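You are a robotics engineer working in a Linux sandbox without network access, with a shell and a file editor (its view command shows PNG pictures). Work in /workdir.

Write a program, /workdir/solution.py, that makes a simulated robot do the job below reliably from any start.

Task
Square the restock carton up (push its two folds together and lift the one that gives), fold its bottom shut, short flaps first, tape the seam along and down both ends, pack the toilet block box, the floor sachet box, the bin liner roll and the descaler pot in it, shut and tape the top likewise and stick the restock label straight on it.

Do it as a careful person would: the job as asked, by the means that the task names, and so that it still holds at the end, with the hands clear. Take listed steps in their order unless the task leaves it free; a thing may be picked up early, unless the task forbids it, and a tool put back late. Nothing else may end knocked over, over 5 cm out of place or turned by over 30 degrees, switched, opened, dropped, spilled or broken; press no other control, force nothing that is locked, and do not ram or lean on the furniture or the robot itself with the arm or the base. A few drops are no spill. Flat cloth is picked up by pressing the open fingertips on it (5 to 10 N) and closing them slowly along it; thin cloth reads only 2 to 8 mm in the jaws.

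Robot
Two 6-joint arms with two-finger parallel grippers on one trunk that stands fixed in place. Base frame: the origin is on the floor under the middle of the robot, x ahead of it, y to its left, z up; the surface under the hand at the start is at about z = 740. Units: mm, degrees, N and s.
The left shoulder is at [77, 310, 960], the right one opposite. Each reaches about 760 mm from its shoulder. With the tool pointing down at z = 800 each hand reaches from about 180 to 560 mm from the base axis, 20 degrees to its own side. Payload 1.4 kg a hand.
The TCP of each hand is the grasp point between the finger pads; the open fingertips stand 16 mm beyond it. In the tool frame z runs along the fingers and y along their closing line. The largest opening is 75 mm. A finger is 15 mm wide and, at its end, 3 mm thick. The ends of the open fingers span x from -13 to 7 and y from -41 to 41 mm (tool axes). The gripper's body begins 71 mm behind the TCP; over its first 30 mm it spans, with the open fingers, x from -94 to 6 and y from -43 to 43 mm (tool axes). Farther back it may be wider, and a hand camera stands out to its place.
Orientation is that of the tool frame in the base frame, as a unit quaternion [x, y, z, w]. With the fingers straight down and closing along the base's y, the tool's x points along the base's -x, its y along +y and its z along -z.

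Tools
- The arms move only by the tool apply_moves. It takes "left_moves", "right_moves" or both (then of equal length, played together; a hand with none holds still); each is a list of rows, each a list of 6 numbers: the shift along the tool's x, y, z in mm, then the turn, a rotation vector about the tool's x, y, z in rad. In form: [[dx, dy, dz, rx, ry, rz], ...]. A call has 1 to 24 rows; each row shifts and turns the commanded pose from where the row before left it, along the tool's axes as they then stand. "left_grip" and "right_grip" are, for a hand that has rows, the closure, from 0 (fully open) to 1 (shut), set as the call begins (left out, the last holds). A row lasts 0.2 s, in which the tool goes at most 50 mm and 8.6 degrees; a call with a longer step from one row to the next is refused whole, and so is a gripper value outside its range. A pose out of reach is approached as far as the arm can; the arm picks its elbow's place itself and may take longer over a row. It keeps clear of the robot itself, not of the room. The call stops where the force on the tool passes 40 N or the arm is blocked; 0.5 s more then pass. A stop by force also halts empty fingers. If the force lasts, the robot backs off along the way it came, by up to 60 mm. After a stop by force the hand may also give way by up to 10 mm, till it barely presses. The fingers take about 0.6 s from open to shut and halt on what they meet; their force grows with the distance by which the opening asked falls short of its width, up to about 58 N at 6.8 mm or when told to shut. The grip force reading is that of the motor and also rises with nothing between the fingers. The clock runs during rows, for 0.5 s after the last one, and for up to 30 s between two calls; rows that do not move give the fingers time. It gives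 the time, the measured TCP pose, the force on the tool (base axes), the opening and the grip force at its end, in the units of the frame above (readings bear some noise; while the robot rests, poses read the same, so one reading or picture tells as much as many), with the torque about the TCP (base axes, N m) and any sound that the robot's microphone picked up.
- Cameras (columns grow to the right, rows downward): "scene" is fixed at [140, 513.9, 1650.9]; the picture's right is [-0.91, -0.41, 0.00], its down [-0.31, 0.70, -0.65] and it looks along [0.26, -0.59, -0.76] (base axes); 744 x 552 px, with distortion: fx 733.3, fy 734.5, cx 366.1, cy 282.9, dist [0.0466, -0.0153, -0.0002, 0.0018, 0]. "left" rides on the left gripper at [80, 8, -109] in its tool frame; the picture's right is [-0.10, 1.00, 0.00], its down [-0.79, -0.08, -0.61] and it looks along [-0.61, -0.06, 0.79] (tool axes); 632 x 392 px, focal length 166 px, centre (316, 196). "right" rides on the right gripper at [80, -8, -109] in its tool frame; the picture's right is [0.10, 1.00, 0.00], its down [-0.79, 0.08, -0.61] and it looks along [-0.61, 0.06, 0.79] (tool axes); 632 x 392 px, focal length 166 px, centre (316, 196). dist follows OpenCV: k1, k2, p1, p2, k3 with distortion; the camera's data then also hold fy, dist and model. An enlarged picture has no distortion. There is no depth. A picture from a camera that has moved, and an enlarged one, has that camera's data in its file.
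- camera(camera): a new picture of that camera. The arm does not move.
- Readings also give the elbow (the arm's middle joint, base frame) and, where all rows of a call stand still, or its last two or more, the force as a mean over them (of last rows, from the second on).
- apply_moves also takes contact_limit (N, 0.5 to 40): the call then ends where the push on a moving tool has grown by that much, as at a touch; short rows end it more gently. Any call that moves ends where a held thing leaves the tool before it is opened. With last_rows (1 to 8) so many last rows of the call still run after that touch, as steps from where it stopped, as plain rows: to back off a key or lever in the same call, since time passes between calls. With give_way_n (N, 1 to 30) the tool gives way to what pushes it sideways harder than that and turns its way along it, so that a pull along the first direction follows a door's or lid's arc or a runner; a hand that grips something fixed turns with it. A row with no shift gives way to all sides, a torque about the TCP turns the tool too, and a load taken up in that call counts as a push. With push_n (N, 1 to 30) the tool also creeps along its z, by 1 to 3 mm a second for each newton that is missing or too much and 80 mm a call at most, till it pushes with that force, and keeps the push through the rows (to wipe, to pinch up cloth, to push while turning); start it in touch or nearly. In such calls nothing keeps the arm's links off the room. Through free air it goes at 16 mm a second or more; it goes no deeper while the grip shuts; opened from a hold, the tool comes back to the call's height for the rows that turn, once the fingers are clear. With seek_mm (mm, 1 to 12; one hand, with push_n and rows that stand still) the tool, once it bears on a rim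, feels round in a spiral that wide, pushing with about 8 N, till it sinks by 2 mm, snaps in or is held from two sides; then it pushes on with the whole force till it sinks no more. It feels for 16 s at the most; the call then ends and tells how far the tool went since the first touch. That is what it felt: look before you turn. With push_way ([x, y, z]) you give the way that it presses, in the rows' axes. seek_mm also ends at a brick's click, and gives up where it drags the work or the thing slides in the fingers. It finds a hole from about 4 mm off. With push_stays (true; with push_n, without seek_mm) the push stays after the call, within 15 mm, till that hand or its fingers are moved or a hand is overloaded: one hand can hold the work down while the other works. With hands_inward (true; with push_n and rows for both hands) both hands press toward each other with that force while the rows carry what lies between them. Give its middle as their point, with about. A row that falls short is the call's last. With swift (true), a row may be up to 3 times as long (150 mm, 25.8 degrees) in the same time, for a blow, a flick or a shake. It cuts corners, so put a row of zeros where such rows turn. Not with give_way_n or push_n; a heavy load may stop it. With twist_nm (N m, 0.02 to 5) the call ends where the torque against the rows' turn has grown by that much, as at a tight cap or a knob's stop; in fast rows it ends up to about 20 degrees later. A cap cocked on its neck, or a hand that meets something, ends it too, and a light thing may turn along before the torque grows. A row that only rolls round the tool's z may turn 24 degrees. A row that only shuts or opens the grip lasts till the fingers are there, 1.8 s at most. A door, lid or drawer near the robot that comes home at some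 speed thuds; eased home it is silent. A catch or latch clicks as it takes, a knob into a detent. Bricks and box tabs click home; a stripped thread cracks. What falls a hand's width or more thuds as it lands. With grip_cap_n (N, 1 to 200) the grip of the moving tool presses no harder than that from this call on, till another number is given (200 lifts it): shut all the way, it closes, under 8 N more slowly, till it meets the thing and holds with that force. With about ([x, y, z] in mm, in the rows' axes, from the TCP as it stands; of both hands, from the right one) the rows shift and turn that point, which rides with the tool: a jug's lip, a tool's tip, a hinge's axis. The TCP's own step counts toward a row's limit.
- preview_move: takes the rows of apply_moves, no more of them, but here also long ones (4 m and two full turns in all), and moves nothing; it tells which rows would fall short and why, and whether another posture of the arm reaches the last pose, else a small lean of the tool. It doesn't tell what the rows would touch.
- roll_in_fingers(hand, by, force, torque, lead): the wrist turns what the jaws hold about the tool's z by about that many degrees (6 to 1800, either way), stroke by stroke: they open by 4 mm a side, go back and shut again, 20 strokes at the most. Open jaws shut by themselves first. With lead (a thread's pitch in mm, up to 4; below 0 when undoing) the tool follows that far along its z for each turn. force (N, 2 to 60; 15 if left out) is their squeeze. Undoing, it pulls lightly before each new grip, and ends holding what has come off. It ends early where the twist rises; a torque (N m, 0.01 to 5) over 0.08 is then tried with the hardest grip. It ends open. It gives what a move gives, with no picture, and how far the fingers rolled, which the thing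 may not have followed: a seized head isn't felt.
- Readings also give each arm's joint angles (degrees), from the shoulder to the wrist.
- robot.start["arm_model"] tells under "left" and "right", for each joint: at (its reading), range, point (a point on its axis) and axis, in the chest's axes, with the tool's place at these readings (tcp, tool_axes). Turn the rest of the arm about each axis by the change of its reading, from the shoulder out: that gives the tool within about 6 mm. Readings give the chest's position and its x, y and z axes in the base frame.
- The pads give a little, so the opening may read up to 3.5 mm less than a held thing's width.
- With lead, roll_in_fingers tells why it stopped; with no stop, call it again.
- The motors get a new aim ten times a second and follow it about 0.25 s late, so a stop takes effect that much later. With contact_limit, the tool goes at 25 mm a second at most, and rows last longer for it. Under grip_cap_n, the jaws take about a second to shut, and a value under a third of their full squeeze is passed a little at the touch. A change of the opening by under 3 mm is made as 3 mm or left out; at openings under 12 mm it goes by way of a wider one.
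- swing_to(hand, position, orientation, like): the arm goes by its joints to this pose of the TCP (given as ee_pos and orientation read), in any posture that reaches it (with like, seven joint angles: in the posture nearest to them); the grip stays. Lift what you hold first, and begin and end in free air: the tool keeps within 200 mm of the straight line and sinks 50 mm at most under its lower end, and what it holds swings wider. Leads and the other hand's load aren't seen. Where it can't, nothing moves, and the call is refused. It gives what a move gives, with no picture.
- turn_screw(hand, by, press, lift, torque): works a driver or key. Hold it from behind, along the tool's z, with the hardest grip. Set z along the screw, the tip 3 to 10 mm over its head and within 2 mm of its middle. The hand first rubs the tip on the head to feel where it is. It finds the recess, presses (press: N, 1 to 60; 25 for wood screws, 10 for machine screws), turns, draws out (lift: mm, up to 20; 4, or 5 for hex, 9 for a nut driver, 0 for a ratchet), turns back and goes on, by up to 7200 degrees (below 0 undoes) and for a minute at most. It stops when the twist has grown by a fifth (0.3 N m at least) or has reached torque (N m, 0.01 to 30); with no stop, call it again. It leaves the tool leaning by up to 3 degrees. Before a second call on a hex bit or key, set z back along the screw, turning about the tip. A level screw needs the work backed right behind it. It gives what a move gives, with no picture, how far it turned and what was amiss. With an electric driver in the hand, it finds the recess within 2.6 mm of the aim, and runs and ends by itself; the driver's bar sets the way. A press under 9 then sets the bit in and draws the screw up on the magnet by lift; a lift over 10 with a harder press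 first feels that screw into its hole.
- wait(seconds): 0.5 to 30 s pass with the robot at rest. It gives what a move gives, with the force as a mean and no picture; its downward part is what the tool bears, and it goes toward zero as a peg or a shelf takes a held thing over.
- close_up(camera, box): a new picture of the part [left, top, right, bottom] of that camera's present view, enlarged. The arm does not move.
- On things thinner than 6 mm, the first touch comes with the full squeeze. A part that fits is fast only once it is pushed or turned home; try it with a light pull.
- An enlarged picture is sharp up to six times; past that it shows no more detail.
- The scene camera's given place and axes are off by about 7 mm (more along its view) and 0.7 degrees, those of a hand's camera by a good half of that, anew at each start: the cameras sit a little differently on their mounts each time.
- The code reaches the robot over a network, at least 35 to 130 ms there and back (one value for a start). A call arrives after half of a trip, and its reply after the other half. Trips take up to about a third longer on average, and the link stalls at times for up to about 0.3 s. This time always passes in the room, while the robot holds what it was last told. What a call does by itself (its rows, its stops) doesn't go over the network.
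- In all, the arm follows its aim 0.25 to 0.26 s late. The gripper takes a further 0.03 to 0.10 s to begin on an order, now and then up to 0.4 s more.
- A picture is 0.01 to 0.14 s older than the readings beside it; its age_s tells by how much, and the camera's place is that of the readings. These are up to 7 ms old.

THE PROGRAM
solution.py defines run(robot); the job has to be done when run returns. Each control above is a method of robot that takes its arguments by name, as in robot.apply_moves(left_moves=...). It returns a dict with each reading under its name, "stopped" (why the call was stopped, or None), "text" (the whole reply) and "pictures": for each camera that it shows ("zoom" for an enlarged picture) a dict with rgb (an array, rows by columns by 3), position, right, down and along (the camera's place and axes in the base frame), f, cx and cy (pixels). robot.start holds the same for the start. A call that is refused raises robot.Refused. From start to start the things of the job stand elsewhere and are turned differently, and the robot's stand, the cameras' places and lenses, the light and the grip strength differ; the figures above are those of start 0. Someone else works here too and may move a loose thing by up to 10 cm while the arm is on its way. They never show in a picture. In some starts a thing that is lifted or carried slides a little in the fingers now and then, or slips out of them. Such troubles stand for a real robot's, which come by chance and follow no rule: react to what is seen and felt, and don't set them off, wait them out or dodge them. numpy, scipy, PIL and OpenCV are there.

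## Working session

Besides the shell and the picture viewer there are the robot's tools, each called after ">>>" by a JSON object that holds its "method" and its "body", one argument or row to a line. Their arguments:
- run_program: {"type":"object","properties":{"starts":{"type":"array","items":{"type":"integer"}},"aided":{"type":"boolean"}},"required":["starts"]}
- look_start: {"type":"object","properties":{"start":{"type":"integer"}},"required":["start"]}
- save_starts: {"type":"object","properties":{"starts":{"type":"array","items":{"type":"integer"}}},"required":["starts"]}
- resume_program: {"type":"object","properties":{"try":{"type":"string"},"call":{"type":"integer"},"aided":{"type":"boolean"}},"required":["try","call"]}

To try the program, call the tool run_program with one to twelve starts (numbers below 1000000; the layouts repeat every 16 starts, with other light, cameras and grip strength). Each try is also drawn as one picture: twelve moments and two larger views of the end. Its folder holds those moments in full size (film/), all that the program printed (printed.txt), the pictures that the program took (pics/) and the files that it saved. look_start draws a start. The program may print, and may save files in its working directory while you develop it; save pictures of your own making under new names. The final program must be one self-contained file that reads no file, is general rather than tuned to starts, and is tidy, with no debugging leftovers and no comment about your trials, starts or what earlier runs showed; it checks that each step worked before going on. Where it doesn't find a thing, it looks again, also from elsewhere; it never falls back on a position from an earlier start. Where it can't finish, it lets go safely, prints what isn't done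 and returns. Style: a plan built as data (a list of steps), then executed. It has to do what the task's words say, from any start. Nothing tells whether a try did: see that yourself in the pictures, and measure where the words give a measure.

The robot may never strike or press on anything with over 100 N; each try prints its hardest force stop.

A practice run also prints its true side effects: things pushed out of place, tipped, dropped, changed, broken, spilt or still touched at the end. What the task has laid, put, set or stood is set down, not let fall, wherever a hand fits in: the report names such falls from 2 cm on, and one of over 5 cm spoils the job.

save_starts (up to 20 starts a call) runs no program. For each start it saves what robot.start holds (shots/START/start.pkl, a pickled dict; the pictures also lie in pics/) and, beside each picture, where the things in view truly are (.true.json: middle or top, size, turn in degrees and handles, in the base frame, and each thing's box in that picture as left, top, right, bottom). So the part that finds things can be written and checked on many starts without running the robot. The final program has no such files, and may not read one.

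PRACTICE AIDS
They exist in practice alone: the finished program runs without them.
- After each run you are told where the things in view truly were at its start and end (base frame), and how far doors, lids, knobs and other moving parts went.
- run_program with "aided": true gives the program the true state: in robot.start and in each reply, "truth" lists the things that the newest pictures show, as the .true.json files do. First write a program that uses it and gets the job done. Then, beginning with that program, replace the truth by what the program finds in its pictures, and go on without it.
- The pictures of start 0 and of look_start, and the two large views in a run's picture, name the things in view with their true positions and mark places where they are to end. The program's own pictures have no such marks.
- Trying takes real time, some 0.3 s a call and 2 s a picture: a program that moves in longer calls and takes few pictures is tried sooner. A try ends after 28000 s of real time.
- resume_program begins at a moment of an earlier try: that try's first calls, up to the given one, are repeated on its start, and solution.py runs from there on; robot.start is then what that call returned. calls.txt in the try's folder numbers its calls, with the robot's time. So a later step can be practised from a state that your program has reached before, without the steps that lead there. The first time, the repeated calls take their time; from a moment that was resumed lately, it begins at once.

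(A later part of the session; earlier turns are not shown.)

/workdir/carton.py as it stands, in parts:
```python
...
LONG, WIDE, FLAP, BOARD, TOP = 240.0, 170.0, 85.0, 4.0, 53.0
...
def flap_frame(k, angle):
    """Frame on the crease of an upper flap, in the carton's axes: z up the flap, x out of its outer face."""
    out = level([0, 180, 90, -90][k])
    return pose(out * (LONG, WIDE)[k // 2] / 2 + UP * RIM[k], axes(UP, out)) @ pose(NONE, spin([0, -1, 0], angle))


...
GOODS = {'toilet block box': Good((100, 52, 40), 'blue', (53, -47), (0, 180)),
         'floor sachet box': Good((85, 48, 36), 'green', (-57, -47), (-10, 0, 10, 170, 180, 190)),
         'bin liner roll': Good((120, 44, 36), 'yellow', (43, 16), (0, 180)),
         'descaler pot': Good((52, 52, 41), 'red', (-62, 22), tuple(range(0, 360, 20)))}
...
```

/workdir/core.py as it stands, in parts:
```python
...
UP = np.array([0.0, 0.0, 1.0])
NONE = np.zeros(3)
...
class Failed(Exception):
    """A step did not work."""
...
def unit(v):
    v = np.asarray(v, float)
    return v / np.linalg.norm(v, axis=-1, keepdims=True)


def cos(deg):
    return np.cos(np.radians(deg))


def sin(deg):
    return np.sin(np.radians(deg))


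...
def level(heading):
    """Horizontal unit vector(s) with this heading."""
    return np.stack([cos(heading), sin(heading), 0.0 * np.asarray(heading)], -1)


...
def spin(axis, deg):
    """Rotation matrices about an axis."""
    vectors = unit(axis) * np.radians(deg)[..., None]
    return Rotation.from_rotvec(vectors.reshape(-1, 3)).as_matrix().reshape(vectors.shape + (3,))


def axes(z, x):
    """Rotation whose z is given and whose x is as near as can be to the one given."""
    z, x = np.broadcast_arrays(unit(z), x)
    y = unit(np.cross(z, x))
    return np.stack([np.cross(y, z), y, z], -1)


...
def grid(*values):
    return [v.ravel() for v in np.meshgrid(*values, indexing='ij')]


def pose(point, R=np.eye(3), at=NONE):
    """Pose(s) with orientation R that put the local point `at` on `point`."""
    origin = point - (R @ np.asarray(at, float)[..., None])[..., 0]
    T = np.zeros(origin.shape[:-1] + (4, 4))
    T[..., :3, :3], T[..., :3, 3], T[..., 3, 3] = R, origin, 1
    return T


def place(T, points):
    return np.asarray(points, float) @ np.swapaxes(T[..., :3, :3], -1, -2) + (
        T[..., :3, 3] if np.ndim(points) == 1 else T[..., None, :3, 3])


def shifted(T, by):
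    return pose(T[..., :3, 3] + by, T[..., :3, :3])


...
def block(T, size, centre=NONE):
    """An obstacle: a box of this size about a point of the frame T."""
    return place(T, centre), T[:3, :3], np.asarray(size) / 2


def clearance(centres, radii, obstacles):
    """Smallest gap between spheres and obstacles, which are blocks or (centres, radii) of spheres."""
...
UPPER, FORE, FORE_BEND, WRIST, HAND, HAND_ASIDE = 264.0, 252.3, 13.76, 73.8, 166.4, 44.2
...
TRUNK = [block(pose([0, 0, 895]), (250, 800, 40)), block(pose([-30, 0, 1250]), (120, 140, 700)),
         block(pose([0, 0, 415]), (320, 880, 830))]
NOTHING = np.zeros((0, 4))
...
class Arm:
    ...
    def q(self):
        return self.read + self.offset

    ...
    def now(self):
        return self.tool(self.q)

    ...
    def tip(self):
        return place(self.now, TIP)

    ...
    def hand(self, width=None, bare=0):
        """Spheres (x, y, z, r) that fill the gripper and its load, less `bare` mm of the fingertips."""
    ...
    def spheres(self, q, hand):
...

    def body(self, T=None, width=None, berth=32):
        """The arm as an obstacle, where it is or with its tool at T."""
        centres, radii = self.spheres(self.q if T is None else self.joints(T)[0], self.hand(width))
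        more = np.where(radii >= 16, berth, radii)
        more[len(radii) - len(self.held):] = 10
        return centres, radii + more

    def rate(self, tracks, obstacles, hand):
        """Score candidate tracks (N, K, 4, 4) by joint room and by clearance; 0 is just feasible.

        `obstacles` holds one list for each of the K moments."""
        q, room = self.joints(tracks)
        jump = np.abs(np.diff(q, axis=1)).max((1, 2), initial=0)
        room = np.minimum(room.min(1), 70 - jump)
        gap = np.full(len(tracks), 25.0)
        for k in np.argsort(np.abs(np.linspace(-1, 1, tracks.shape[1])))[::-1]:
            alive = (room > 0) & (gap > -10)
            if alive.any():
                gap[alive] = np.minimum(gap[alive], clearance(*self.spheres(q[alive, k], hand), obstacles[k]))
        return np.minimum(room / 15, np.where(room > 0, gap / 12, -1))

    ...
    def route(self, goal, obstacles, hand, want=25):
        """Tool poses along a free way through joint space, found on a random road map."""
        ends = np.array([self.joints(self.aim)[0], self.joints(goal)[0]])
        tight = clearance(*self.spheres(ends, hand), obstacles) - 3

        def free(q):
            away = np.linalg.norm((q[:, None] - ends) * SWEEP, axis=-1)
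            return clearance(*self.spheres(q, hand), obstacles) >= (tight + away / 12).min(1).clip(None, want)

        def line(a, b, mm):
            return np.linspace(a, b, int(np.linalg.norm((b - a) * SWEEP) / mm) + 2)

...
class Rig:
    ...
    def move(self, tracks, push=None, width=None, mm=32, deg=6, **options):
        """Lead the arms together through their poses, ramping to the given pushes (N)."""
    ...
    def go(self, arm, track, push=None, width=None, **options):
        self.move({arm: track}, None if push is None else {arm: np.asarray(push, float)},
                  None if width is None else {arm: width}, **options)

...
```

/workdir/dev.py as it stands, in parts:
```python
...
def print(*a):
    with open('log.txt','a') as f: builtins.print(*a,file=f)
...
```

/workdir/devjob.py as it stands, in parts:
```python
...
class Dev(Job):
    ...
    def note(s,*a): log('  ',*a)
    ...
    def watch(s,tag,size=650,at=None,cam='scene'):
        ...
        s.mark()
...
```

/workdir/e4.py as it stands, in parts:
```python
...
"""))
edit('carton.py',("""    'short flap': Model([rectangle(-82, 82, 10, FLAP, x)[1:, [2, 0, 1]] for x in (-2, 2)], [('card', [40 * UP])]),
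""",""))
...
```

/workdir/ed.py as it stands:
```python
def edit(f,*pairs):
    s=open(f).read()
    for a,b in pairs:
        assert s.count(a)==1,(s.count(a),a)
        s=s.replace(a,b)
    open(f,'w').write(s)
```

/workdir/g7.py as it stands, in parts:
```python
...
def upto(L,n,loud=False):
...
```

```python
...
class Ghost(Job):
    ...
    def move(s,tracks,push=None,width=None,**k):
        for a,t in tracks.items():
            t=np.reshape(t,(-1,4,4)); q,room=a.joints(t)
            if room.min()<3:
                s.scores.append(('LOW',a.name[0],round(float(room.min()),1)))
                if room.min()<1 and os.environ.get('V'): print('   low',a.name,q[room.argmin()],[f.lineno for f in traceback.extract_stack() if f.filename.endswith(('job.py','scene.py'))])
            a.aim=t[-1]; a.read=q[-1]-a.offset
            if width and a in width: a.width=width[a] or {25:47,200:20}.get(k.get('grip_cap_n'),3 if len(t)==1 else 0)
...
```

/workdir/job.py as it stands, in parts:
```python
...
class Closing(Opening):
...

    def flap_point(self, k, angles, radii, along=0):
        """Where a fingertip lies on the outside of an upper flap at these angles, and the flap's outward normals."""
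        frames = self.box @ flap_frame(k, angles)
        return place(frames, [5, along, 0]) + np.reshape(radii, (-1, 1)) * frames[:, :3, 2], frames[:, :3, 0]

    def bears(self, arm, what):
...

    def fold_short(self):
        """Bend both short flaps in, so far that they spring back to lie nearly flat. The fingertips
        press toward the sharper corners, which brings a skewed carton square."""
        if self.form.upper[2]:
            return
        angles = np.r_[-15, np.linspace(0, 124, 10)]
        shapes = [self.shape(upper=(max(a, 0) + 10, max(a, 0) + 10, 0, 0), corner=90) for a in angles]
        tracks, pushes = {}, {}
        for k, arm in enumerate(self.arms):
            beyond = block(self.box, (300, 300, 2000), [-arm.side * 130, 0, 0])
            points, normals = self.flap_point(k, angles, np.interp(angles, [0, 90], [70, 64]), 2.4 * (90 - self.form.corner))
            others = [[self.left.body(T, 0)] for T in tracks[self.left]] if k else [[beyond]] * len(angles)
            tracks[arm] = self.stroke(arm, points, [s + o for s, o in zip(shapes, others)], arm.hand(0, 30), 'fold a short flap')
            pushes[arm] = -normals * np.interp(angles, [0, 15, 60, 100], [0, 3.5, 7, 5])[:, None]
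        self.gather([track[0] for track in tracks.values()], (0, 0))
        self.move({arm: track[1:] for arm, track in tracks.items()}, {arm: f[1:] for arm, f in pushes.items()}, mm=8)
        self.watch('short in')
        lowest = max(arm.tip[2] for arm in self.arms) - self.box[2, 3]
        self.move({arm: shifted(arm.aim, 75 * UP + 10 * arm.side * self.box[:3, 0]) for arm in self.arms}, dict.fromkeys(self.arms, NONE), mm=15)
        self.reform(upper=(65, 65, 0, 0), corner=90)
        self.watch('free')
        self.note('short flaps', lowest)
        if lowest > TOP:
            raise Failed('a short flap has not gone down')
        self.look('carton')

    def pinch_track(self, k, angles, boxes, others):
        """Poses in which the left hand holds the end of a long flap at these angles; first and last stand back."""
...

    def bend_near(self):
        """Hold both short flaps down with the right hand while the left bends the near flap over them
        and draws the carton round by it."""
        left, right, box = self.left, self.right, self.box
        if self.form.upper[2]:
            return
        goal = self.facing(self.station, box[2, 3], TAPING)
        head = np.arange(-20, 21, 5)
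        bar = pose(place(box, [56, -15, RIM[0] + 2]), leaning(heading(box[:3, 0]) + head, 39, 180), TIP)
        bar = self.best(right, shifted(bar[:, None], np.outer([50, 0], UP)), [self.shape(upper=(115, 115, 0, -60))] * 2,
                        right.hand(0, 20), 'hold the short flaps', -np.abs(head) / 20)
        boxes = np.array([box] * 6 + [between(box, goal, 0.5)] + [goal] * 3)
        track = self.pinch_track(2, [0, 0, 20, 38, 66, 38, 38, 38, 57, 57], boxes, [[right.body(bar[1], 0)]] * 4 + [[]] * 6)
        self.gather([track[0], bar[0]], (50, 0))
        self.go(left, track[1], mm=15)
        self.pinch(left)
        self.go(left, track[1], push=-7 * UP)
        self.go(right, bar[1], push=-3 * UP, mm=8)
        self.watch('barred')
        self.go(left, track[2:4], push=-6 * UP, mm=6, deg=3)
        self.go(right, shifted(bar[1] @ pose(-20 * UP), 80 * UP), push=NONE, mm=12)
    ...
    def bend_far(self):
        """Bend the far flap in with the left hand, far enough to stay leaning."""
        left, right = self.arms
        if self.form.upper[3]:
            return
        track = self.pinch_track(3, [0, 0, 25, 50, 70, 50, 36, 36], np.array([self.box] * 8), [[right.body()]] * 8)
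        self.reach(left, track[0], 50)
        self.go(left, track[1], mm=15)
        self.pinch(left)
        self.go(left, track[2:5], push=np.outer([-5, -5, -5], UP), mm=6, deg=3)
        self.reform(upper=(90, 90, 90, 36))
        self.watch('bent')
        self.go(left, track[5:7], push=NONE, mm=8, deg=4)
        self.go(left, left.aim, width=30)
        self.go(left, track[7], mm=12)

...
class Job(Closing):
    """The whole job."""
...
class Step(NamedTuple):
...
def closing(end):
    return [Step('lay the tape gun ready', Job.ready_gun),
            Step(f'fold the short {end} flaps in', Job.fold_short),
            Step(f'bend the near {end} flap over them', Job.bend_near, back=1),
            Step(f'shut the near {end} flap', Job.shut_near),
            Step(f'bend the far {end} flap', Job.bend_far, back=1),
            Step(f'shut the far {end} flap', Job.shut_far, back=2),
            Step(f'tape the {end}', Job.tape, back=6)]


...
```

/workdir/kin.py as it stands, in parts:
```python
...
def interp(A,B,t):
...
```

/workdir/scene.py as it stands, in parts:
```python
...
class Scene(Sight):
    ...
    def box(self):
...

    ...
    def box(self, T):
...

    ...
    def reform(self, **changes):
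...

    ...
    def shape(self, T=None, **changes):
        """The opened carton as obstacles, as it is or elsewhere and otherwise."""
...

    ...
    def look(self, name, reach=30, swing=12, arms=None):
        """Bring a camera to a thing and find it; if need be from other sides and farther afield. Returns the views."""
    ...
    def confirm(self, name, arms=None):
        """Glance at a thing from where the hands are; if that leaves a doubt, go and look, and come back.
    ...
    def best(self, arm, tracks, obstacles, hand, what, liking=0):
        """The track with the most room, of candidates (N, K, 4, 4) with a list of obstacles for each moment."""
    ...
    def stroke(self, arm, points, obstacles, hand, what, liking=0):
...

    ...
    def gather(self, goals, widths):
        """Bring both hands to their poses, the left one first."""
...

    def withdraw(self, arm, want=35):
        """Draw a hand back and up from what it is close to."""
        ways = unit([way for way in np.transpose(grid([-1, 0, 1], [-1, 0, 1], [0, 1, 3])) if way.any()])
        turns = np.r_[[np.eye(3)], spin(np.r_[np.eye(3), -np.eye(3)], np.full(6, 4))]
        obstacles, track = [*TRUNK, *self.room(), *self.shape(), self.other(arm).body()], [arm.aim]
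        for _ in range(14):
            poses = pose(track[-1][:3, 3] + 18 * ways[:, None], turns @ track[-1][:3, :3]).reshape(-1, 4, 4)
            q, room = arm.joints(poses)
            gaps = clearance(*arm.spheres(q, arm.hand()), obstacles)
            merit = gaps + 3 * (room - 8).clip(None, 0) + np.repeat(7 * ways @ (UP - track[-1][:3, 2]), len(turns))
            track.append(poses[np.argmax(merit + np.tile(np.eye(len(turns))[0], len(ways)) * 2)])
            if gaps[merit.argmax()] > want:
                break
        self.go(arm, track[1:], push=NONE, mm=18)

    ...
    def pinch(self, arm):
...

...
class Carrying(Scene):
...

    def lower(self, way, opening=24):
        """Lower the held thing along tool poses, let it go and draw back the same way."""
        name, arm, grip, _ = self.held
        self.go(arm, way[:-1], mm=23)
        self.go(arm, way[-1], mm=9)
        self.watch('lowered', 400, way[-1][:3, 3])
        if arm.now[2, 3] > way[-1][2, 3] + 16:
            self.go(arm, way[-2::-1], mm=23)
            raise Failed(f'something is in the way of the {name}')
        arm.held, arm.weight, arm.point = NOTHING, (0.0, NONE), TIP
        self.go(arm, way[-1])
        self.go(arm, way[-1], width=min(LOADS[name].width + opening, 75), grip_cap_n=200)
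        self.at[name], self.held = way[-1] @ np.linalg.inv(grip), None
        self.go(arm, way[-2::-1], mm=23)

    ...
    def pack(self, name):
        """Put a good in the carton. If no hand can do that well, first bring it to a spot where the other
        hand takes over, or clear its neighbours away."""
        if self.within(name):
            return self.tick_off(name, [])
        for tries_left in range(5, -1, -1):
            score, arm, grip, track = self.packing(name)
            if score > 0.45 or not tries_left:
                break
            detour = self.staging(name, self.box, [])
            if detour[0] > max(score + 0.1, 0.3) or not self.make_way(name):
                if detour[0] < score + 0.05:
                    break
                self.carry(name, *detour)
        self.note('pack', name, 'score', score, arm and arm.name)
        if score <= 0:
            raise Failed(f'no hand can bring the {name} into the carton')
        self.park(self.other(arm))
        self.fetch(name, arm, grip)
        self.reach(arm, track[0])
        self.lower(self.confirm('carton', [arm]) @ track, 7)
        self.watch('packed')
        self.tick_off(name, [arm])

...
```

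```bash
cd /workdir && cat sight.py
```

```text
from core import *
from functools import cached_property
# ---------------------------------------------------------------- pictures and self-calibration

ARM_DOUBT = np.r_[[3.0] * 6, [4] * 3, 3, 2.5, 5, [0.006] * 3]   # joint zeros, fingertips, camera mount
VIEW_DOUBT = np.r_[[0.4] * 3, [0.0025] * 3]                     # play in the joints
SLACK = np.r_[[2.0] * 3, [0.007] * 3]                           # how far a camera may be off after calibration
PICTURE = np.array([632.0, 392.0])
LABEL_HEIGHT = TABLE + 75
MIDWAY = np.array([0.0, 15, 116, 49, 90, 0])                    # a posture in the middle of an arm's space
SURVEY = np.array([(-5, 15, 75, 70, 122, -100), (-25, -5, 82, 74, 115, -100), (-23, -5, 70, 70, 55, -30),
                   (-6, -30, 93, 56, 67, -61), (-15, -40, 138, 42, 43, -77), (-7, -44, 158, -10, 74, -60),
                   (52, -21, 159, 20, 131, -96), (28, 8, 128, 16, 110, -106), (24, 24, 91, 58, 97, -99),
                   (21, 20, 49, 72, 87, 43), (17, -12, 107, 15, 74, 94), (6, 1, 152, 7, 26, 106)], float)


def covered(rays, centres, radii):
    """Which unit rays from a camera meet one of these spheres, given in its frame."""
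    far = np.linalg.norm(centres, axis=1)
    ahead = far > radii + 25
    return (rays @ centres[ahead].T > np.sqrt(far[ahead] ** 2 - radii[ahead] ** 2)).any(-1)


class View:
    """A picture from a hand's camera. It follows the arm's calibration."""

    def __init__(self, picture, arm, arms):
        self.arm, self.read, self.rgb, self.f = arm, arm.read, picture['rgb'], picture['f']
        self.middle = np.array([picture['cx'], picture['cy']]) - 0.5
        given = pose(np.array(picture['position']), axes(picture['along'], picture['right']))
        self.mount = np.linalg.inv(arm.tool(arm.read, true=False)) @ given
        self.open = self.past(arms)

    @property
    def T(self):
        return self.arm.tool(self.read + self.arm.offset) @ self.arm.lens @ self.mount

    def past(self, arms):
        """Mask of the pixels that no part of the robot covers."""
        height, width = self.rgb.shape[:2]
        rays = unit(self.rays(np.dstack(np.meshgrid(np.arange(2, width, 4), np.arange(2, height, 4)))))
        robot = np.zeros(rays.shape[:2], bool)
        for arm in arms:
            centres, radii = arm.spheres(arm.q, arm.hand())
            robot |= covered(rays, place(np.linalg.inv(self.T), centres), radii + (4 if arm is self.arm else 20))
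        robot = ndimage.binary_dilation(robot, iterations=2)
        return cv2.resize(np.uint8(~robot), (width, height), interpolation=cv2.INTER_NEAREST)

    def rays(self, pixels):
        return np.concatenate([(pixels - self.middle) / self.f, np.ones_like(pixels[..., :1])], -1)

    def pixels(self, points, frame=np.eye(4)):
        """Where points, given in one frame or in each of many, show in the picture."""
        lens = np.array([[self.f, 0, self.middle[0]], [0, self.f, self.middle[1]], [0, 0, 1]])
        P = np.float32(lens @ np.linalg.inv(self.T)[:3] @ frame)
        rays = np.float32(points) @ np.swapaxes(P[..., :3], -1, -2) + P[..., None, :, 3]
        return (rays[..., :2] / rays[..., 2:].clip(1e-3)).clip(-999, 9999)

    @cached_property
    def colours(self):
        """For each pixel, the number of the likeliest colour."""
        tint = tints(cv2.GaussianBlur(self.rgb, (3, 3), 0.7)) - np.float32(self.arm.tint)
        odd = [(((tint - c[:3]) / c[3:]) ** 2).sum(-1) for c in np.float32(list(COLOURS.values()))]
        return np.uint8(np.argmin(odd + [np.full_like(odd[0], 14)], axis=0))

    @cached_property
    def edges(self):
        """For each pixel, the cosine and sine of twice the angle across an edge, scaled by how marked that is."""
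        logs = cv2.GaussianBlur(np.log(self.rgb + np.float32(12)), (0, 0), 0.6)
        x, y = (cv2.Sobel(logs, -1, *way, scale=0.125) for way in ((1, 0), (0, 1)))
        strength = (x * x + y * y).sum(-1, keepdims=True)
        around = cv2.GaussianBlur(strength, (0, 0), 1.5)[..., None]
        return np.dstack([(x * x - y * y).sum(-1), (2 * x * y).sum(-1)]) / (0.4 * strength + around + 0.0015)

    def grain(self, blur):
        return cv2.GaussianBlur(self.edges, (0, 0), blur + 0.3) * np.hypot(1, blur / 1.2)

    def drape(self, surface, *layers):
        """Layers of this picture as they lie on a grid of points."""
        where = self.pixels(surface)
        return [cv2.remap(layer, where, None, cv2.INTER_LINEAR) for layer in layers]


def surfaces():
    """Grids of points near which print can be expected: just over the table, and on a slope behind it."""
    x, y = np.mgrid[860:200:-1.2, 480:-560:-1.2]
    yield np.dstack([x, y, 0 * x + TABLE + 35])
    rise, turn = np.mgrid[380:0:-1.2, 40:-110:-0.1]
    yield level(turn) * (690 + 0.48 * rise[..., None]) + UP * (TABLE + 0.88 * rise[..., None])


def features(view, surface):
    """Pixels, rough places and descriptors of the marks that a view shows when draped over a surface."""
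    grey, known = view.drape(surface, cv2.cvtColor(view.rgb, cv2.COLOR_RGB2GRAY), view.open)
    keys, looks = cv2.SIFT_create(1200, contrastThreshold=0.02).detectAndCompute(grey, cv2.erode(known, np.ones((9, 9))))
    if len(keys) < 8:
        return np.zeros((0, 2)), np.zeros((0, 3)), np.zeros((0, 128))
    cells = np.array([key.pt[::-1] for key in keys]).T
    places = np.stack([ndimage.map_coordinates(surface[..., k], cells, order=1) for k in range(3)], -1)
    return view.pixels(places), places, np.sqrt(looks / looks.sum(1, keepdims=True))


def matches(one, other):
    """Pairs of features that look alike and agree, plane by plane, with a homography."""
    if not len(one[0]) or not len(other[0]):
        return
    alike = one[2] @ other[2].T * (spatial.distance.cdist(one[1], other[1]) < 160)
    second, first = -np.sort(-alike, axis=1)[:, 1::-1].T
    b = alike.argmax(1)
    a = np.flatnonzero((1 - first < 0.52 * (1 - second)) & (alike.argmax(0)[b] == np.arange(len(b))))
    while len(a) >= 7:
        agree = cv2.findHomography(one[0][a], other[0][b[a]], cv2.RANSAC, 2.0)[1].ravel() > 0
        if agree.sum() < 7:
            break
        yield from zip(a[agree], b[a[agree]])
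        a = a[~agree]


def sightings(views):
    """For each sighting of a mark that three views or more show: view, mark and pixel; and the marks' rough places."""
    found, pairs = [], []
    for surface in surfaces():
        batch = [features(view, surface) for view in views]
        firsts = sum(len(f[0]) for f in found) + np.cumsum([0] + [len(f[0]) for f in batch])
        pairs += [(firsts[i] + a, firsts[k] + b) for i in range(len(views)) for k in range(i)
                  for a, b in matches(batch[i], batch[k])]
        found += batch
    if len(pairs) < 300:
        raise Failed('too few marks are in view to calibrate the arms')
    pixels, places = (np.concatenate([f[k] for f in found]) for k in (0, 1))
    seen_in = np.concatenate([np.full(len(f[0]), k % len(views)) for k, f in enumerate(found)])
    links = sparse.coo_matrix((np.ones(len(pairs)), np.transpose(pairs)), (len(pixels),) * 2)
    marks = sparse.csgraph.connected_components(links, directed=False)[1]
    kept = np.bincount(marks)[marks] >= 3
    _, first, marks = np.unique(marks[kept], return_index=True, return_inverse=True)
    return seen_in[kept], marks, pixels[kept], places[kept][first]


def calibrate(arms, views):
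    """Find each arm's joint zeros, shoulder place and camera mount, so that all views agree on where the
    marks in them lie (bundle adjustment). Returns the median miss in pixels."""
    seen_in, marks, pixels, places = sightings(views)
    owner = np.array([arms.index(view.arm) for view in views])
    reads, mounts, middles, focals = (np.array([getattr(view, name) for view in views])
                                      for name in ('read', 'mount', 'middle', 'f'))

    def base(arm, errors):
        return errors[..., 6:9] + (arm.tool(MIDWAY, False) - arm.tool(MIDWAY + errors[..., :6], False))[..., :3, 3]

    def cameras(own):
        errors = own[:, :15] * ARM_DOUBT
        tools = np.array([shifted(arm.tool(reads + errors[:, :6], False), base(arm, errors)) for arm in arms])
        T = tools[owner, np.arange(len(views))] @ motion(errors[:, 9:]) @ mounts @ motion(own[:, 15:] * VIEW_DOUBT)
        return np.linalg.inv(T)[seen_in]

    def misses(T, moved):
        local = (T[:, :3, :3] @ (places + 500 * moved)[marks, :, None])[..., 0] + T[:, :3, 3]
        return middles[seen_in] + focals[seen_in, None] * local[:, :2] / local[:, 2:].clip(30) - pixels

    of_view = np.c_[15 * owner[:, None] + np.arange(15), 30 + np.arange(6 * len(views)).reshape(-1, 6)]
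    of_mark = 30 + 6 * len(views) + np.arange(places.size).reshape(-1, 3)
    columns = np.repeat(np.c_[of_view[seen_in], of_mark[marks]], 2, axis=0)
    x = np.zeros(of_mark.max() + 1)
    for scale in np.r_[np.geomspace(40, 0.7, 10), [0.7] * 6]:
        own, moved = x[of_view], x[of_mark]
        T = cameras(own)
        miss = misses(T, moved)
        nudged = [misses(cameras(own + e), moved) for e in 1e-4 * np.eye(21)] + [misses(T, moved + e) for e in 1e-4 * np.eye(3)]
        weight = 1 / np.sqrt(scale ** 2 + (miss ** 2).sum(1, keepdims=True))
        slopes = np.stack([(n - miss) * weight / 1e-4 for n in nudged], -1)
        J = sparse.csr_matrix((slopes.ravel(), columns.ravel(), np.arange(len(columns) + 1) * 24), (len(columns), len(x)))
        order = np.arange(len(x))[::-1]
        normal = (J.T @ J + sparse.identity(len(x))).tocsc()[order][:, order]
        x -= sparse.linalg.spsolve(normal, (J.T @ (miss * weight).ravel() + x * (np.arange(len(x)) < of_mark.min()))[order], permc_spec='NATURAL')[order]
    heights = (places + 500 * x[of_mark])[:, 2]
    trials = LABEL_HEIGHT + np.arange(-22, 22, 0.25)
    label = trials[np.exp(-(heights[:, None] - trials) ** 2 / 3).sum(0).argmax()]
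    for arm, errors in zip(arms, x[:30].reshape(2, 15) * ARM_DOUBT):
        arm.offset, arm.base, arm.lens = errors[:6], base(arm, errors) + UP * (LABEL_HEIGHT - label), motion(errors[9:])
    return np.median(np.linalg.norm(miss, axis=1))


# ---------------------------------------------------------------- finding things

COLOURS = {  # log of red/green, blue/green and brightness, less the table's; then their spreads
    'table': (0, 0, 0, 0.02, 0.05, 0.3), 'card': (0.06, -0.01, -0.3, 0.03, 0.06, 0.45),
    'white': (-0.15, 0.29, 0.3, 0.07, 0.12, 0.3), 'dark': (-0.13, 0.26, -0.9, 0.1, 0.15, 0.35),
    'blue': (-0.45, 0.9, -0.3, 0.25, 0.3, 0.5), 'green': (-0.7, -0.1, -0.3, 0.25, 0.2, 0.5),
    'yellow': (0.06, -1.2, -0.3, 0.07, 0.4, 0.4), 'red': (0.87, 0.15, -0.5, 0.2, 0.15, 0.4),
    'orange': (0.26, -0.42, -0.35, 0.07, 0.15, 0.4)}


def tints(rgb):
    return np.log(rgb + np.float32(6)) @ np.float32([[1, 0, 1 / 3], [-1, -1, 1 / 3], [0, 1, 1 / 3]])


def table_tint(views):
    """The table's colour as one camera renders it."""
    x, y = np.mgrid[300:660:8.0, -500:300:8.0]
    layers = [view.drape(np.dstack([x, y, 0 * x + TABLE]), view.rgb, view.open) for view in views]
    seen = tints(np.concatenate([rgb[known > 0] for rgb, known in layers]))
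    seen = seen[(np.abs(seen - np.median(seen, 0)) < (0.1, 0.08, 0.5)).all(1)]
    return np.median(seen[seen[:, 0] - seen[:, 2] / 8 < np.percentile(seen[:, 0] - seen[:, 2] / 8, 60)], 0)


def rectangle(x0, x1, y0, y1, z):
    return np.array([(x0, y0, z), (x1, y0, z), (x1, y1, z), (x0, y1, z), (x0, y0, z)], float)


def circle(x, y, radius, z):
    return np.array([x, y, z]) + radius * level(np.arange(0, 361, 20))


def filled(outline):
    """Points spread over the inside of a closed outline."""
    rim = dotted(outline, np.linalg.norm(np.diff(outline, axis=0), axis=1).sum() / 14)[0]
    middle = outline[1:].mean(0)
    return middle + np.r_[0.88 * (rim - middle), 0.5 * (rim[::2] - middle)]


def dotted(line, apart):
    """Points along a line of straight pieces, and its direction at each."""
    counts = np.maximum(np.linalg.norm(np.diff(line, axis=0), axis=1) / apart, 1).round().astype(int)
    points = [np.linspace(a, b, 2 * n + 1)[1::2] for a, b, n in zip(line, line[1:], counts)]
    return np.concatenate(points), np.repeat(unit(np.diff(line, axis=0)), counts, axis=0)


def sample(layer, where):
    return cv2.remap(layer, where, None, cv2.INTER_NEAREST if layer.dtype == np.uint8 else cv2.INTER_LINEAR)


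def alignment(edges, ways):
    """How well the edges found in a picture run along these directions."""
    x, y = np.moveaxis(ways, -1, 0)
    return ((y * y - x * x) * edges[..., 0] - 2 * x * y * edges[..., 1]) / (x * x + y * y + 1e-3)


def hidden(eye, points, blocks):
    """Which points lie behind a block, seen from the eye."""
    behind = np.zeros(len(points), bool)
    for centre, R, half in blocks:
        start, way = (eye - centre) @ R, (points - eye) @ R + 1e-9
        walls = np.array([(side * (half - 0.6) - start) / way for side in (-1, 1)])
        enter, leave = walls.min(0).max(1), walls.max(0).min(1)
        behind |= (enter < leave) & (enter < 1) & (leave > 0)
    return behind


class Model:
    """What a thing looks like, in its own frame: lines that show as edges, coloured points, and blocks that hide."""

    def __init__(self, lines, paint, blocks=()):
        self.radius = np.linalg.norm(np.concatenate(lines)[:, :2], axis=1).max()
        self.edges, self.ways = map(np.concatenate, zip(*[dotted(line, self.radius / 9) for line in lines]))
        self.spots = np.concatenate([points for _, points in paint])
        self.colours = np.concatenate([[list(COLOURS).index(colour)] * len(points) for colour, points in paint])
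        self.blocks = blocks

    def in_sight(self, points, view, T, others):
        eye = view.T[:3, 3]
        return np.flatnonzero(~hidden(place(np.linalg.inv(T), eye), points, self.blocks) & ~hidden(eye, place(T, points), others))

    def agreement(self, poses, views, blur, others, most):
        """For each pose, the shares of the colours and of the edges that the views bear out. Each view may have its own poses."""
        sums, random = np.zeros((2, 2, poses.shape[-3])), np.random.default_rng(0)
        for view, own in zip(views, np.broadcast_to(poses, (len(views), *poses.shape[-3:]))):
            middle = own[len(own) // 2]
            ray = view.T[:3, 3] - middle[:3, 3]
            scale = view.f / np.linalg.norm(ray)
            for kind, points in enumerate((self.spots, self.edges)):
                picks = random.permutation(self.in_sight(points, view, middle, others))[:most]
                if not len(picks):
                    continue
                where = view.pixels(points[picks], own)
                known = sample(view.open, where)
                if kind:
                    match = alignment(sample(view.grain(blur * scale), where), view.pixels(points[picks] + self.ways[picks], own) - where)
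                else:
                    match = sample(view.colours, where) == self.colours[picks]
                counts = np.array([(match * known).sum(1), 0.8 * known.sum(1) + 0.2 * len(picks) / len(views)])
                sums[kind] += min(scale, 1.5) * unit(ray)[2] * counts / len(picks)
        return 0.8 * sums[:, 0] / sums[:, 1].clip(1e-6)

    def moved(self, T, x, y, turn):
        """Poses off T in the table's plane; the turn is counted in mm at the rim."""
        return pose(T[:3, 3] + np.c_[x, y, 0 * x], spin(UP, np.degrees(turn / self.radius)) @ T[:3, :3])

    def polish(self, views, T, others):
        """Draw the lines onto the nearest edges, allowing each camera to be a little off. Returns the pose and its shares."""
        x, trials = np.zeros(3 + 6 * len(views)), np.r_[np.zeros((1, 9)), np.eye(9) * 0.2]
        doubt, across = np.r_[[20.0] * 3, np.ones(6 * len(views))], np.linspace(-2.5, 2.5, 31)[:, None]
        picks = [self.in_sight(self.edges, view, T, others) for view in views]
        for mm in np.geomspace(4, 0.8, 14):
            normal, pull, seen = np.diag(doubt ** -2), -x / doubt ** 2, []
            for k, view in enumerate(views):
                own = np.r_[0:3, 3 + 6 * k:9 + 6 * k]
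                near, points = x[own] + trials, self.edges[picks[k]]
                poses = view.T @ motion(near[:, 3:] * SLACK) @ np.linalg.inv(view.T) @ self.moved(T, *near[:, :3].T)
                seen.append(poses[:1])
                if not len(points):
                    continue
                where = view.pixels(points, poses)
                ways = unit(view.pixels(points + self.ways[picks[k]], poses[0]) - where[0] + 1e-4)
                side = ways[:, ::-1] * [1, -1] * (0.8 + mm * view.f / np.linalg.norm(place(T, points) - view.T[:3, 3], axis=1))[:, None]
                probes = np.float32(where[0] + across[..., None] * side)
                votes = alignment(sample(view.edges, probes), ways).clip(0) ** 2 * sample(view.open, probes) * np.exp(-across ** 2 / 2)
                weights = 0.3 * votes.sum(0) / (votes.sum(0) + 0.5)
                slopes = ((where[1:] - where[0]) * side).sum(-1) / (side ** 2).sum(-1) / 0.2
                normal[np.ix_(own, own)] += slopes * weights @ slopes.T
                pull[own] += slopes * weights @ ((votes * across).sum(0) / (votes.sum(0) + 1e-6))
            x += np.linalg.solve(normal, pull)
        return self.moved(T, *x[:3, None])[0], self.agreement(np.array(seen), views, 0.6, others, 400)[:, 0]

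    def fit(self, views, guess, reach, swing, others=()):
        """The pose within `reach` mm and `swing` degrees of the guess that best fits the views, its shares and its merit."""
        def search(T, mm, counts, most):
            poses = self.moved(T, *grid(*[np.arange(-n, n + 1) * mm for n in counts]))
            parts = [poses[k::len(poses) // 8000 + 1] for k in range(len(poses) // 8000 + 1)]
            poses, shares = np.concatenate(parts), np.concatenate([self.agreement(part, views, 0.55 * mm, others, most).T for part in parts])
            ranks = np.argsort(-merit(poses, shares))[:4000]
            return poses[ranks], shares[ranks]

        def merit(poses, shares):
            taken = clearance(poses[..., None, :3, 3], 0, others) < 0
            return shares.sum(-1) - taken - 0.02 * (((poses[..., :2, 3] - guess[:2, 3]) / reach) ** 2).sum(-1)

        first = np.clip(self.radius / 5, 8, 16)
        counts = np.ceil(np.r_[np.broadcast_to(reach, 2), np.radians(swing) * self.radius] / first)
        poses, found = search(guess, first, counts, 24 if counts[:2].prod() > 100 else 80)[0], []
        while len(poses) and len(found) < 7:
            near, shares = poses, None
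            poses = poses[np.abs(place(poses, self.edges[::9]) - place(poses[0], self.edges[::9])).max((1, 2)) > 1.6 * first]
            for mm in np.geomspace(first / 2, 0.4 if len(views) > 8 else 2, 5 if len(views) > 8 else 3):
                near, shares = search(near[0], mm, (2, 2, 2 if swing else 0), 300)
            found.append((near[0], shares[0]) if len(views) > 8 else self.polish(views, near[0], others))
        return max([(T, shares, merit(T, shares)) for T, shares in found], key=lambda fit: fit[2])


class Sight(Rig):
    """The robot with its hand cameras."""

    def snap(self, arm, box=(0, 0, *PICTURE)):
        reply = self.take(self.robot.close_up(camera=arm.name, box=[int(side) for side in box]))
        return View(reply['pictures']['zoom'], arm, self.arms)

    def survey(self):
        """Picture the table from many postures, high over it, and calibrate the arms by these views."""
        views = []
        for q in SURVEY:
            tracks = {arm: arm.tool(np.linspace(arm.joints(arm.aim)[0], q, 13)[1:]) for arm in self.arms}
            self.move(tracks, width=dict.fromkeys(self.arms, 0), mm=45, deg=8)
            self.take(self.robot.wait(seconds=0.5))
            views += [self.snap(arm) for arm in self.arms]
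        if calibrate(self.arms, views) > 0.8:
            raise Failed('the pictures do not agree on where the arms are')
        for arm in self.arms:
            own = [view for view in views if view.arm is arm]
            arm.aim, arm.tint = arm.tool(arm.joints(arm.sent, true=False)[0] + arm.offset - arm.lead), table_tint(own)
            arm.eye, arm.focal = arm.lens @ own[0].mount, own[0].f
        return views

    def glance(self, points, margin=25, arms=None):
        """Enlarged views of some points, from each hand camera that has most of them in sight as it stands."""
        views = []
        for arm in arms or self.arms:
            local = place(np.linalg.inv(arm.now @ arm.eye), points)
            pixels = PICTURE / 2 + arm.focal * local[:, :2] / local[:, 2:].clip(1)
            inside = (np.abs(pixels / PICTURE - 0.5) < 0.5).all(1)
            far = np.median(local[:, 2])
            if inside.mean() > 0.4 and far < 650:
                low, high = pixels[inside].min(0), pixels[inside].max(0)
                size = PICTURE * np.clip(((high - low + 2 * margin * arm.focal / far) / PICTURE).max(), 0.2, 1)
                corner = np.clip((low + high - size) / 2, 0, PICTURE - size)
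                views.append(self.snap(arm, np.r_[corner, corner + size]))
        return views

    def lookout(self, arm, points, far, obstacles, avoid=()):
        """A pose from which the arm's camera has a steep and whole view of some points, unlike those to avoid.
        Returns it with its line of sight and its score."""
        aside, ahead, k = grid([-0.4, 0, 0.4], [-0.3, -0.1], np.flatnonzero(STANCES[:, 2, 2] < -0.4)[::2])
        rays = (STANCES[k] @ unit(np.c_[ahead, aside, 0 * aside + 1])[..., None])[..., 0]
        steep = (rays[:, 2] < -0.6) & (rays[:, 2] > -0.95)
        for ray in avoid:
            steep &= rays @ ray < 0.9
        rays, middle, other, hand = rays[steep], points.mean(0), self.other(arm).body(berth=55), arm.hand()
        poses = pose(middle - far * rays, STANCES[k[steep]], arm.eye[:3, 3])
        scores = arm.rate(poses[:, None], [[*TRUNK, other, *obstacles]], hand).clip(None, 1.2)
        local = place(np.linalg.inv(poses @ arm.eye), points[::len(points) // 24 + 1])
        seen = (np.abs(arm.focal * local[..., :2]) < 0.46 * PICTURE * local[..., 2:]).all(-1)
        seen &= ~covered(unit(local), place(np.linalg.inv(arm.eye), hand[:, :3]), hand[:, 3] + 8)
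        sight = middle - np.linspace(0.25, 0.9, 5)[:, None] * far * rays[:, None]
        scores = np.where(scores > 0.4, scores + 3 * seen.mean(1) + clearance(sight, 0, [other]).clip(None, 60) / 60, -9)
        scores -= np.linalg.norm((arm.joints(poses)[0] - arm.q) * SWEEP, axis=1) / 500
        return poses[scores.argmax()], rays[scores.argmax()], scores.max()
```

```bash
cd /workdir && cat > e5.py <<'EOF'
from ed import edit
edit('core.py',
("block(pose([0, 0, 415]), (320, 880, 830))]","block(pose([0, 0, 431]), (336, 880, 862))]"),
("""    def body(self, T=None""","""    def gap(self, q, hand, obstacles):
        \"\"\"Smallest gap between the arm and the obstacles, or between its hand and its own upper arm.\"\"\"
        centres, radii = self.spheres(q, hand)
        upper, outer = unit(centres[..., :1, :] - centres[..., 2:3, :]), centres[..., 11:, :] - centres[..., 2:3, :]
        outer -= (outer * upper).sum(-1, keepdims=True).clip(0, UPPER) * upper
        return np.minimum(clearance(centres, radii, obstacles), (np.linalg.norm(outer, axis=-1) - 50 - radii[11:]).min(-1))

    def body(self, T=None"""),
("clearance(*self.spheres(q[alive, k], hand), obstacles[k]))","self.gap(q[alive, k], hand, obstacles[k]))"),
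("clearance(*self.spheres(ends, hand), obstacles) - 3","self.gap(ends, hand, obstacles) - 3"),
("clearance(*self.spheres(q, hand), obstacles) >=","self.gap(q, hand, obstacles) >="))
edit('scene.py',
("gaps = clearance(*arm.spheres(q, arm.hand()), obstacles)","gaps = arm.gap(q, arm.hand(), obstacles)"),
("""    def lower(self, way, opening=24):
        \"\"\"Lower the held thing along tool poses, let it go and draw back the same way.\"\"\"
        name, arm, grip, _ = self.held
        self.go(arm, way[:-1], mm=23)
        self.go(arm, way[-1], mm=9)
        self.watch('lowered', 400, way[-1][:3, 3])
        if arm.now[2, 3] > way[-1][2, 3] + 16:
            self.go(arm, way[-2::-1], mm=23)
            raise Failed(f'something is in the way of the {name}')
""","""    def lower(self, way, opening=24, dodges=()):
        \"\"\"Lower the held thing along tool poses, let it go and draw back the same way.
        If it lands on something, try again with the last poses shifted by each dodge.\"\"\"
        name, arm, grip, _ = self.held
        self.go(arm, way[:-1], mm=23)
        for dodge in (*dodges, None):
            self.go(arm, way[-1], mm=9)
            self.watch('lowered', 400, way[-1][:3, 3])
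            if arm.now[2, 3] < way[-1][2, 3] + 16:
                break
            if dodge is None:
                self.go(arm, way[-2::-1], mm=23)
                raise Failed(f'something is in the way of the {name}')
            self.go(arm, way[:-5:-1], mm=15)
            way = np.r_[way[:-4], shifted(way[-4:], dodge)]
            self.go(arm, way[-4:-1], mm=12)
"""),
("""        self.lower(self.confirm('carton', [arm]) @ track, 7)
""","""        along, across = self.box[:3, :2].T * np.sign(GOODS[name].slot)[:, None]
        far = GOODS[name].slot[1] < 0
        self.lower(self.confirm('carton', [arm]) @ track, 20 if far else 7, [6 * along - 8 * across] if far else [11 * across, 8 * along + 8 * across])
"""))
edit('carton.py',("'yellow', (43, 16)","'yellow', (43, 21)"))
s=open('job.py').read()
a=s.index("    def fold_short(self):"); b=s.index("    def bend_near(self):")
s=s[:a]+'''    def pinch_track(self, arm, k, angles, boxes, others, short=90, ends=100, skews=range(30, 91, 10)):
        """Poses in which a hand holds its end of a long flap at these angles; first and last stand back."""
        side = arm.side * (1 if k == 2 else -1)
        end, skew, flip = grid(ends, skews, [1, -1])
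        jaws = pose(np.c_[0 * end, -side * end, 0 * end + 64], spin([side, 0, 0], skew) @ axes(-UP, flip[:, None] * [0, 1, 0]))
        tracks = boxes @ flap_frame(k, np.array(angles)) @ jaws[:, None]
        tracks[:, [0, -1]] = tracks[:, [0, -1]] @ pose(-60 * UP)
        shapes = [self.shape(T, upper=(short, short, *self.form.upper[2:])) for T in boxes]
        shapes = [shape[:3 * k + 1] + shape[3 * k + 2:] + more for shape, more in zip(shapes, others)]
        return self.best(arm, tracks, shapes, arm.hand(24, 20), 'hold a long flap', (end - 100) / 400)

    def fold_short(self, k):
        """Bend a short flap in, so far that it springs back to lie nearly flat, while the other hand holds a long flap
        out of its way. The fingertip presses close to the held wall; that brings a skewed carton just square."""
        if self.form.upper[2]:
            return
        folder, holder, corner = self.arms[k], self.arms[1 - k], self.form.corner
        square = pose([-WIDE / 2 * cos(corner), WIDE / 2 * (1 - sin(corner)), 0])
        angles = np.r_[-20, np.linspace(0, 124, 10)]
        points, normals = self.flap_point(k, angles, np.interp(angles, [0, 90], [70, 64]), np.interp(angles, [70, 124], [-48, -20]))
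        points += self.box[:3, :3] @ square[:3, 3]
        beyond = block(self.box, (300, 300, 2000), [-folder.side * 170, 0, 0])
        shapes = [self.shape(self.box @ square, upper=(*[max(a, 0) + 10, self.form.upper[1 - k]][::folder.side], 0, 0), corner=90)
                  + (self.shape() if a < 0 else []) for a in angles]
        track = self.stroke(folder, points, [shape + [beyond] for shape in shapes], folder.hand(0, 30), 'fold a short flap')
        boxes, others = np.array([self.box @ square] * 5), [[folder.body(T, 0) for T in track[::2]]] * 5
        if k:
            hold = self.pinch_track(holder, 2, [0, 0, -8, -5, -5], boxes, others)
        else:
            hold = self.pinch_track(holder, 3, [0, 0, -23, -6, -6], boxes, others, 0, (30, 60, 90), range(-45, 46, 15))
        self.gather([track[0], hold[0]][::folder.side], (0, 50)[::folder.side])
        off = self.confirm('carton')
        track, hold = off @ track, off @ hold
        self.go(holder, hold[1], mm=15)
        self.pinch(holder)
        self.go(holder, hold[1:4], push=np.outer([-6, -6, -6], UP), mm=6, deg=3)
        self.watch('holding')
        pushes = -normals * np.interp(angles, [0, 15, 60, 100], [0, 3.5, 7, 5])[:, None]
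        self.move({folder: track, holder: [hold[3]] * len(track)}, {folder: pushes, holder: pushes * [-0.6, -0.6, 0] - 6 * UP}, mm=8)
        self.watch('short in')
        lowest = folder.tip[2] - self.box[2, 3]
        self.move({folder: shifted(folder.aim, 75 * UP), holder: holder.aim}, dict.fromkeys(self.arms, NONE), mm=15)
        self.go(holder, holder.aim, width=30)
        self.go(holder, hold[4], mm=15)
        self.note('short flap', lowest)
        if lowest > TOP:
            raise Failed('the short flap has not gone down')
        self.box = self.box @ square
        self.reform(upper=(65, 65 * k, 0, 0), corner=90)
        self.watch('free')
        if k:
            self.look('carton')

'''+s[b:]
open('job.py','w').write(s)
edit('job.py',
("self.pinch_track(2, [0, 0, 20","self.pinch_track(left, 2, [0, 0, 20"),
("self.pinch_track(3, [0, 0, 25","self.pinch_track(left, 3, [0, 0, 25"),
("""            Step(f'fold the short {end} flaps in', Job.fold_short),
            Step(f'bend the near {end} flap over them', Job.bend_near, back=1),""",
"""            Step(f'fold the left short {end} flap in', Job.fold_short, (0,)),
            Step(f'fold the right short {end} flap in', Job.fold_short, (1,)),
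            Step(f'bend the near {end} flap over them', Job.bend_near, back=2),"""),
("Job.tape, back=6)","Job.tape, back=7)"))
EOF
python3 e5.py && cat > g11.py <<'EOF'
from g7 import *
import time
for L in map(int,sys.argv[1:]):
    g=upto(L,4); g.loud=True; t=time.time()
    try:
        for k in (0,1): g.fold_short(k)
    except Failed as x: print('FAILED',x)
    print(L,g.station,round(time.time()-t,1))
EOF
export OMP_NUM_THREADS=1; (python3 g11.py 0 2 > v/g1.txt 2>&1 & python3 g11.py 9 14 > v/g2.txt 2>&1; wait); cat v/g1.txt v/g2.txt
```

```text
Traceback (most recent call last):
  File "/workdir/g11.py", line 6, in <module>
    for k in (0,1): g.fold_short(k)
                    ~~~~~~~~~~~~^^^
  File "/workdir/job.py", line 322, in fold_short
    points, normals = self.flap_point(k, angles, np.interp(angles, [0, 90], [70, 64]), np.interp(angles, [70, 124], [-48, -20]))
                      ~~~~~~~~~~~~~~~^^^^^^^^^^^^^^^^^^^^^^^^^^^^^^^^^^^^^^^^^^^^^^^^^^^^^^^^^^^^^^^^^^^^^^^^^^^^^^^^^^^^^^^^^^^
  File "/workdir/job.py", line 295, in flap_point
    return place(frames, [5, along, 0]) + np.reshape(radii, (-1, 1)) * frames[:, :3, 2], frames[:, :3, 0]
           ~~~~~^^^^^^^^^^^^^^^^^^^^^^^
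  File "/workdir/core.py", line 75, in place
    return np.asarray(points, float) @ np.swapaxes(T[..., :3, :3], -1, -2) + (
           ~~~~~~~~~~^^^^^^^^^^^^^^^
ValueError: setting an array element with a sequence. The requested array has an inhomogeneous shape after 1 dimensions. The detected shape was (3,) + inhomogeneous part.
Traceback (most recent call last):
  File "/workdir/g11.py", line 6, in <module>
    for k in (0,1): g.fold_short(k)
                    ~~~~~~~~~~~~^^^
  File "/workdir/job.py", line 322, in fold_short
    points, normals = self.flap_point(k, angles, np.interp(angles, [0, 90], [70, 64]), np.interp(angles, [70, 124], [-48, -20]))
                      ~~~~~~~~~~~~~~~^^^^^^^^^^^^^^^^^^^^^^^^^^^^^^^^^^^^^^^^^^^^^^^^^^^^^^^^^^^^^^^^^^^^^^^^^^^^^^^^^^^^^^^^^^^
  File "/workdir/job.py", line 295, in flap_point
    return place(frames, [5, along, 0]) + np.reshape(radii, (-1, 1)) * frames[:, :3, 2], frames[:, :3, 0]
           ~~~~~^^^^^^^^^^^^^^^^^^^^^^^
  File "/workdir/core.py", line 75, in place
    return np.asarray(points, float) @ np.swapaxes(T[..., :3, :3], -1, -2) + (
           ~~~~~~~~~~^^^^^^^^^^^^^^^
ValueError: setting an array element with a sequence. The requested array has an inhomogeneous shape after 1 dimensions. The detected shape was (3,) + inhomogeneous part.
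```

```bash
cd /workdir && cat > e5.py <<'EOF'
from ed import edit
edit('job.py',
("""    def flap_point(self, k, angles, radii, along=0):
        \"\"\"Where a fingertip lies on the outside of an upper flap at these angles, and the flap's outward normals.\"\"\"
        frames = self.box @ flap_frame(k, angles)
        return place(frames, [5, along, 0]) + np.reshape(radii, (-1, 1)) * frames[:, :3, 2], frames[:, :3, 0]
""","""    @property
    def square(self):
        \"\"\"The carton's pose if it is brought square while its far wall stays.\"\"\"
        return self.box @ pose(WIDE / 2 * (level(90) - level(self.form.corner)))

    def flap_point(self, k, angles, radii, along):
        \"\"\"Where a fingertip lies on the outside of an upper flap at these angles, and the flap's outward normals.\"\"\"
        frames = self.square @ flap_frame(k, angles) @ pose(np.stack(np.broadcast_arrays(5, along, radii), -1))
        return frames[:, :3, 3], frames[:, :3, 0]
"""),
("""        folder, holder, corner = self.arms[k], self.arms[1 - k], self.form.corner
        square = pose([-WIDE / 2 * cos(corner), WIDE / 2 * (1 - sin(corner)), 0])
""","""        folder, holder, box = self.arms[k], self.arms[1 - k], self.square
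"""),
("""        points += self.box[:3, :3] @ square[:3, 3]
        beyond = block(self.box, (300""","""        beyond = block(box, (300"""),
("self.shape(self.box @ square, upper=","self.shape(box, upper="),
("np.array([self.box @ square] * 5)","np.array([box] * 5)"),
("""        off = self.confirm('carton')
        track, hold = off @ track, off @ hold
""","""        self.confirm('carton')
        track, hold = (self.square @ np.linalg.inv(box) @ poses for poses in (track, hold))
"""),
("        self.box = self.box @ square\n","        self.box = self.square\n"))
EOF
python3 e5.py; export OMP_NUM_THREADS=1; (python3 g11.py 0 2 > v/g1.txt 2>&1 & python3 g11.py 9 14 > v/g2.txt 2>&1; wait); cat v/g1.txt v/g2.txt
```

```text
   fold a short flap left score 0.9962817827860514 z [ 0.5 -0.4 -0.8] [ 0.5 -0.4 -0.8]
   hold a long flap right score -2.190608445912491 room -33.0 z [-0.   0.3 -1. ]
FAILED the right hand cannot reach to hold a long flap
0 [ 440. -130.] 0.4
   fold a short flap left score 1.0850693384806316 z [ 0.5 -0.4 -0.8] [ 0.5 -0.4 -0.8]
   hold a long flap right score -2.239048047542757 room -34.0 z [-0.   0.3 -1. ]
FAILED the right hand cannot reach to hold a long flap
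2 [ 420. -130.] 0.4
   fold a short flap left score 1.1981983184814453 z [ 0.5 -0.5 -0.7] [ 0.5 -0.4 -0.8]
   hold a long flap right score -2.1216638685402236 room -32.0 z [-0.   0.3 -1. ]
FAILED the right hand cannot reach to hold a long flap
9 [ 470. -130.] 0.4
   fold a short flap left score 0.9962817827860514 z [ 0.5 -0.4 -0.8] [ 0.5 -0.4 -0.8]
   hold a long flap right score -2.190608445912491 room -33.0 z [-0.   0.3 -1. ]
FAILED the right hand cannot reach to hold a long flap
14 [ 440. -130.] 0.5
```

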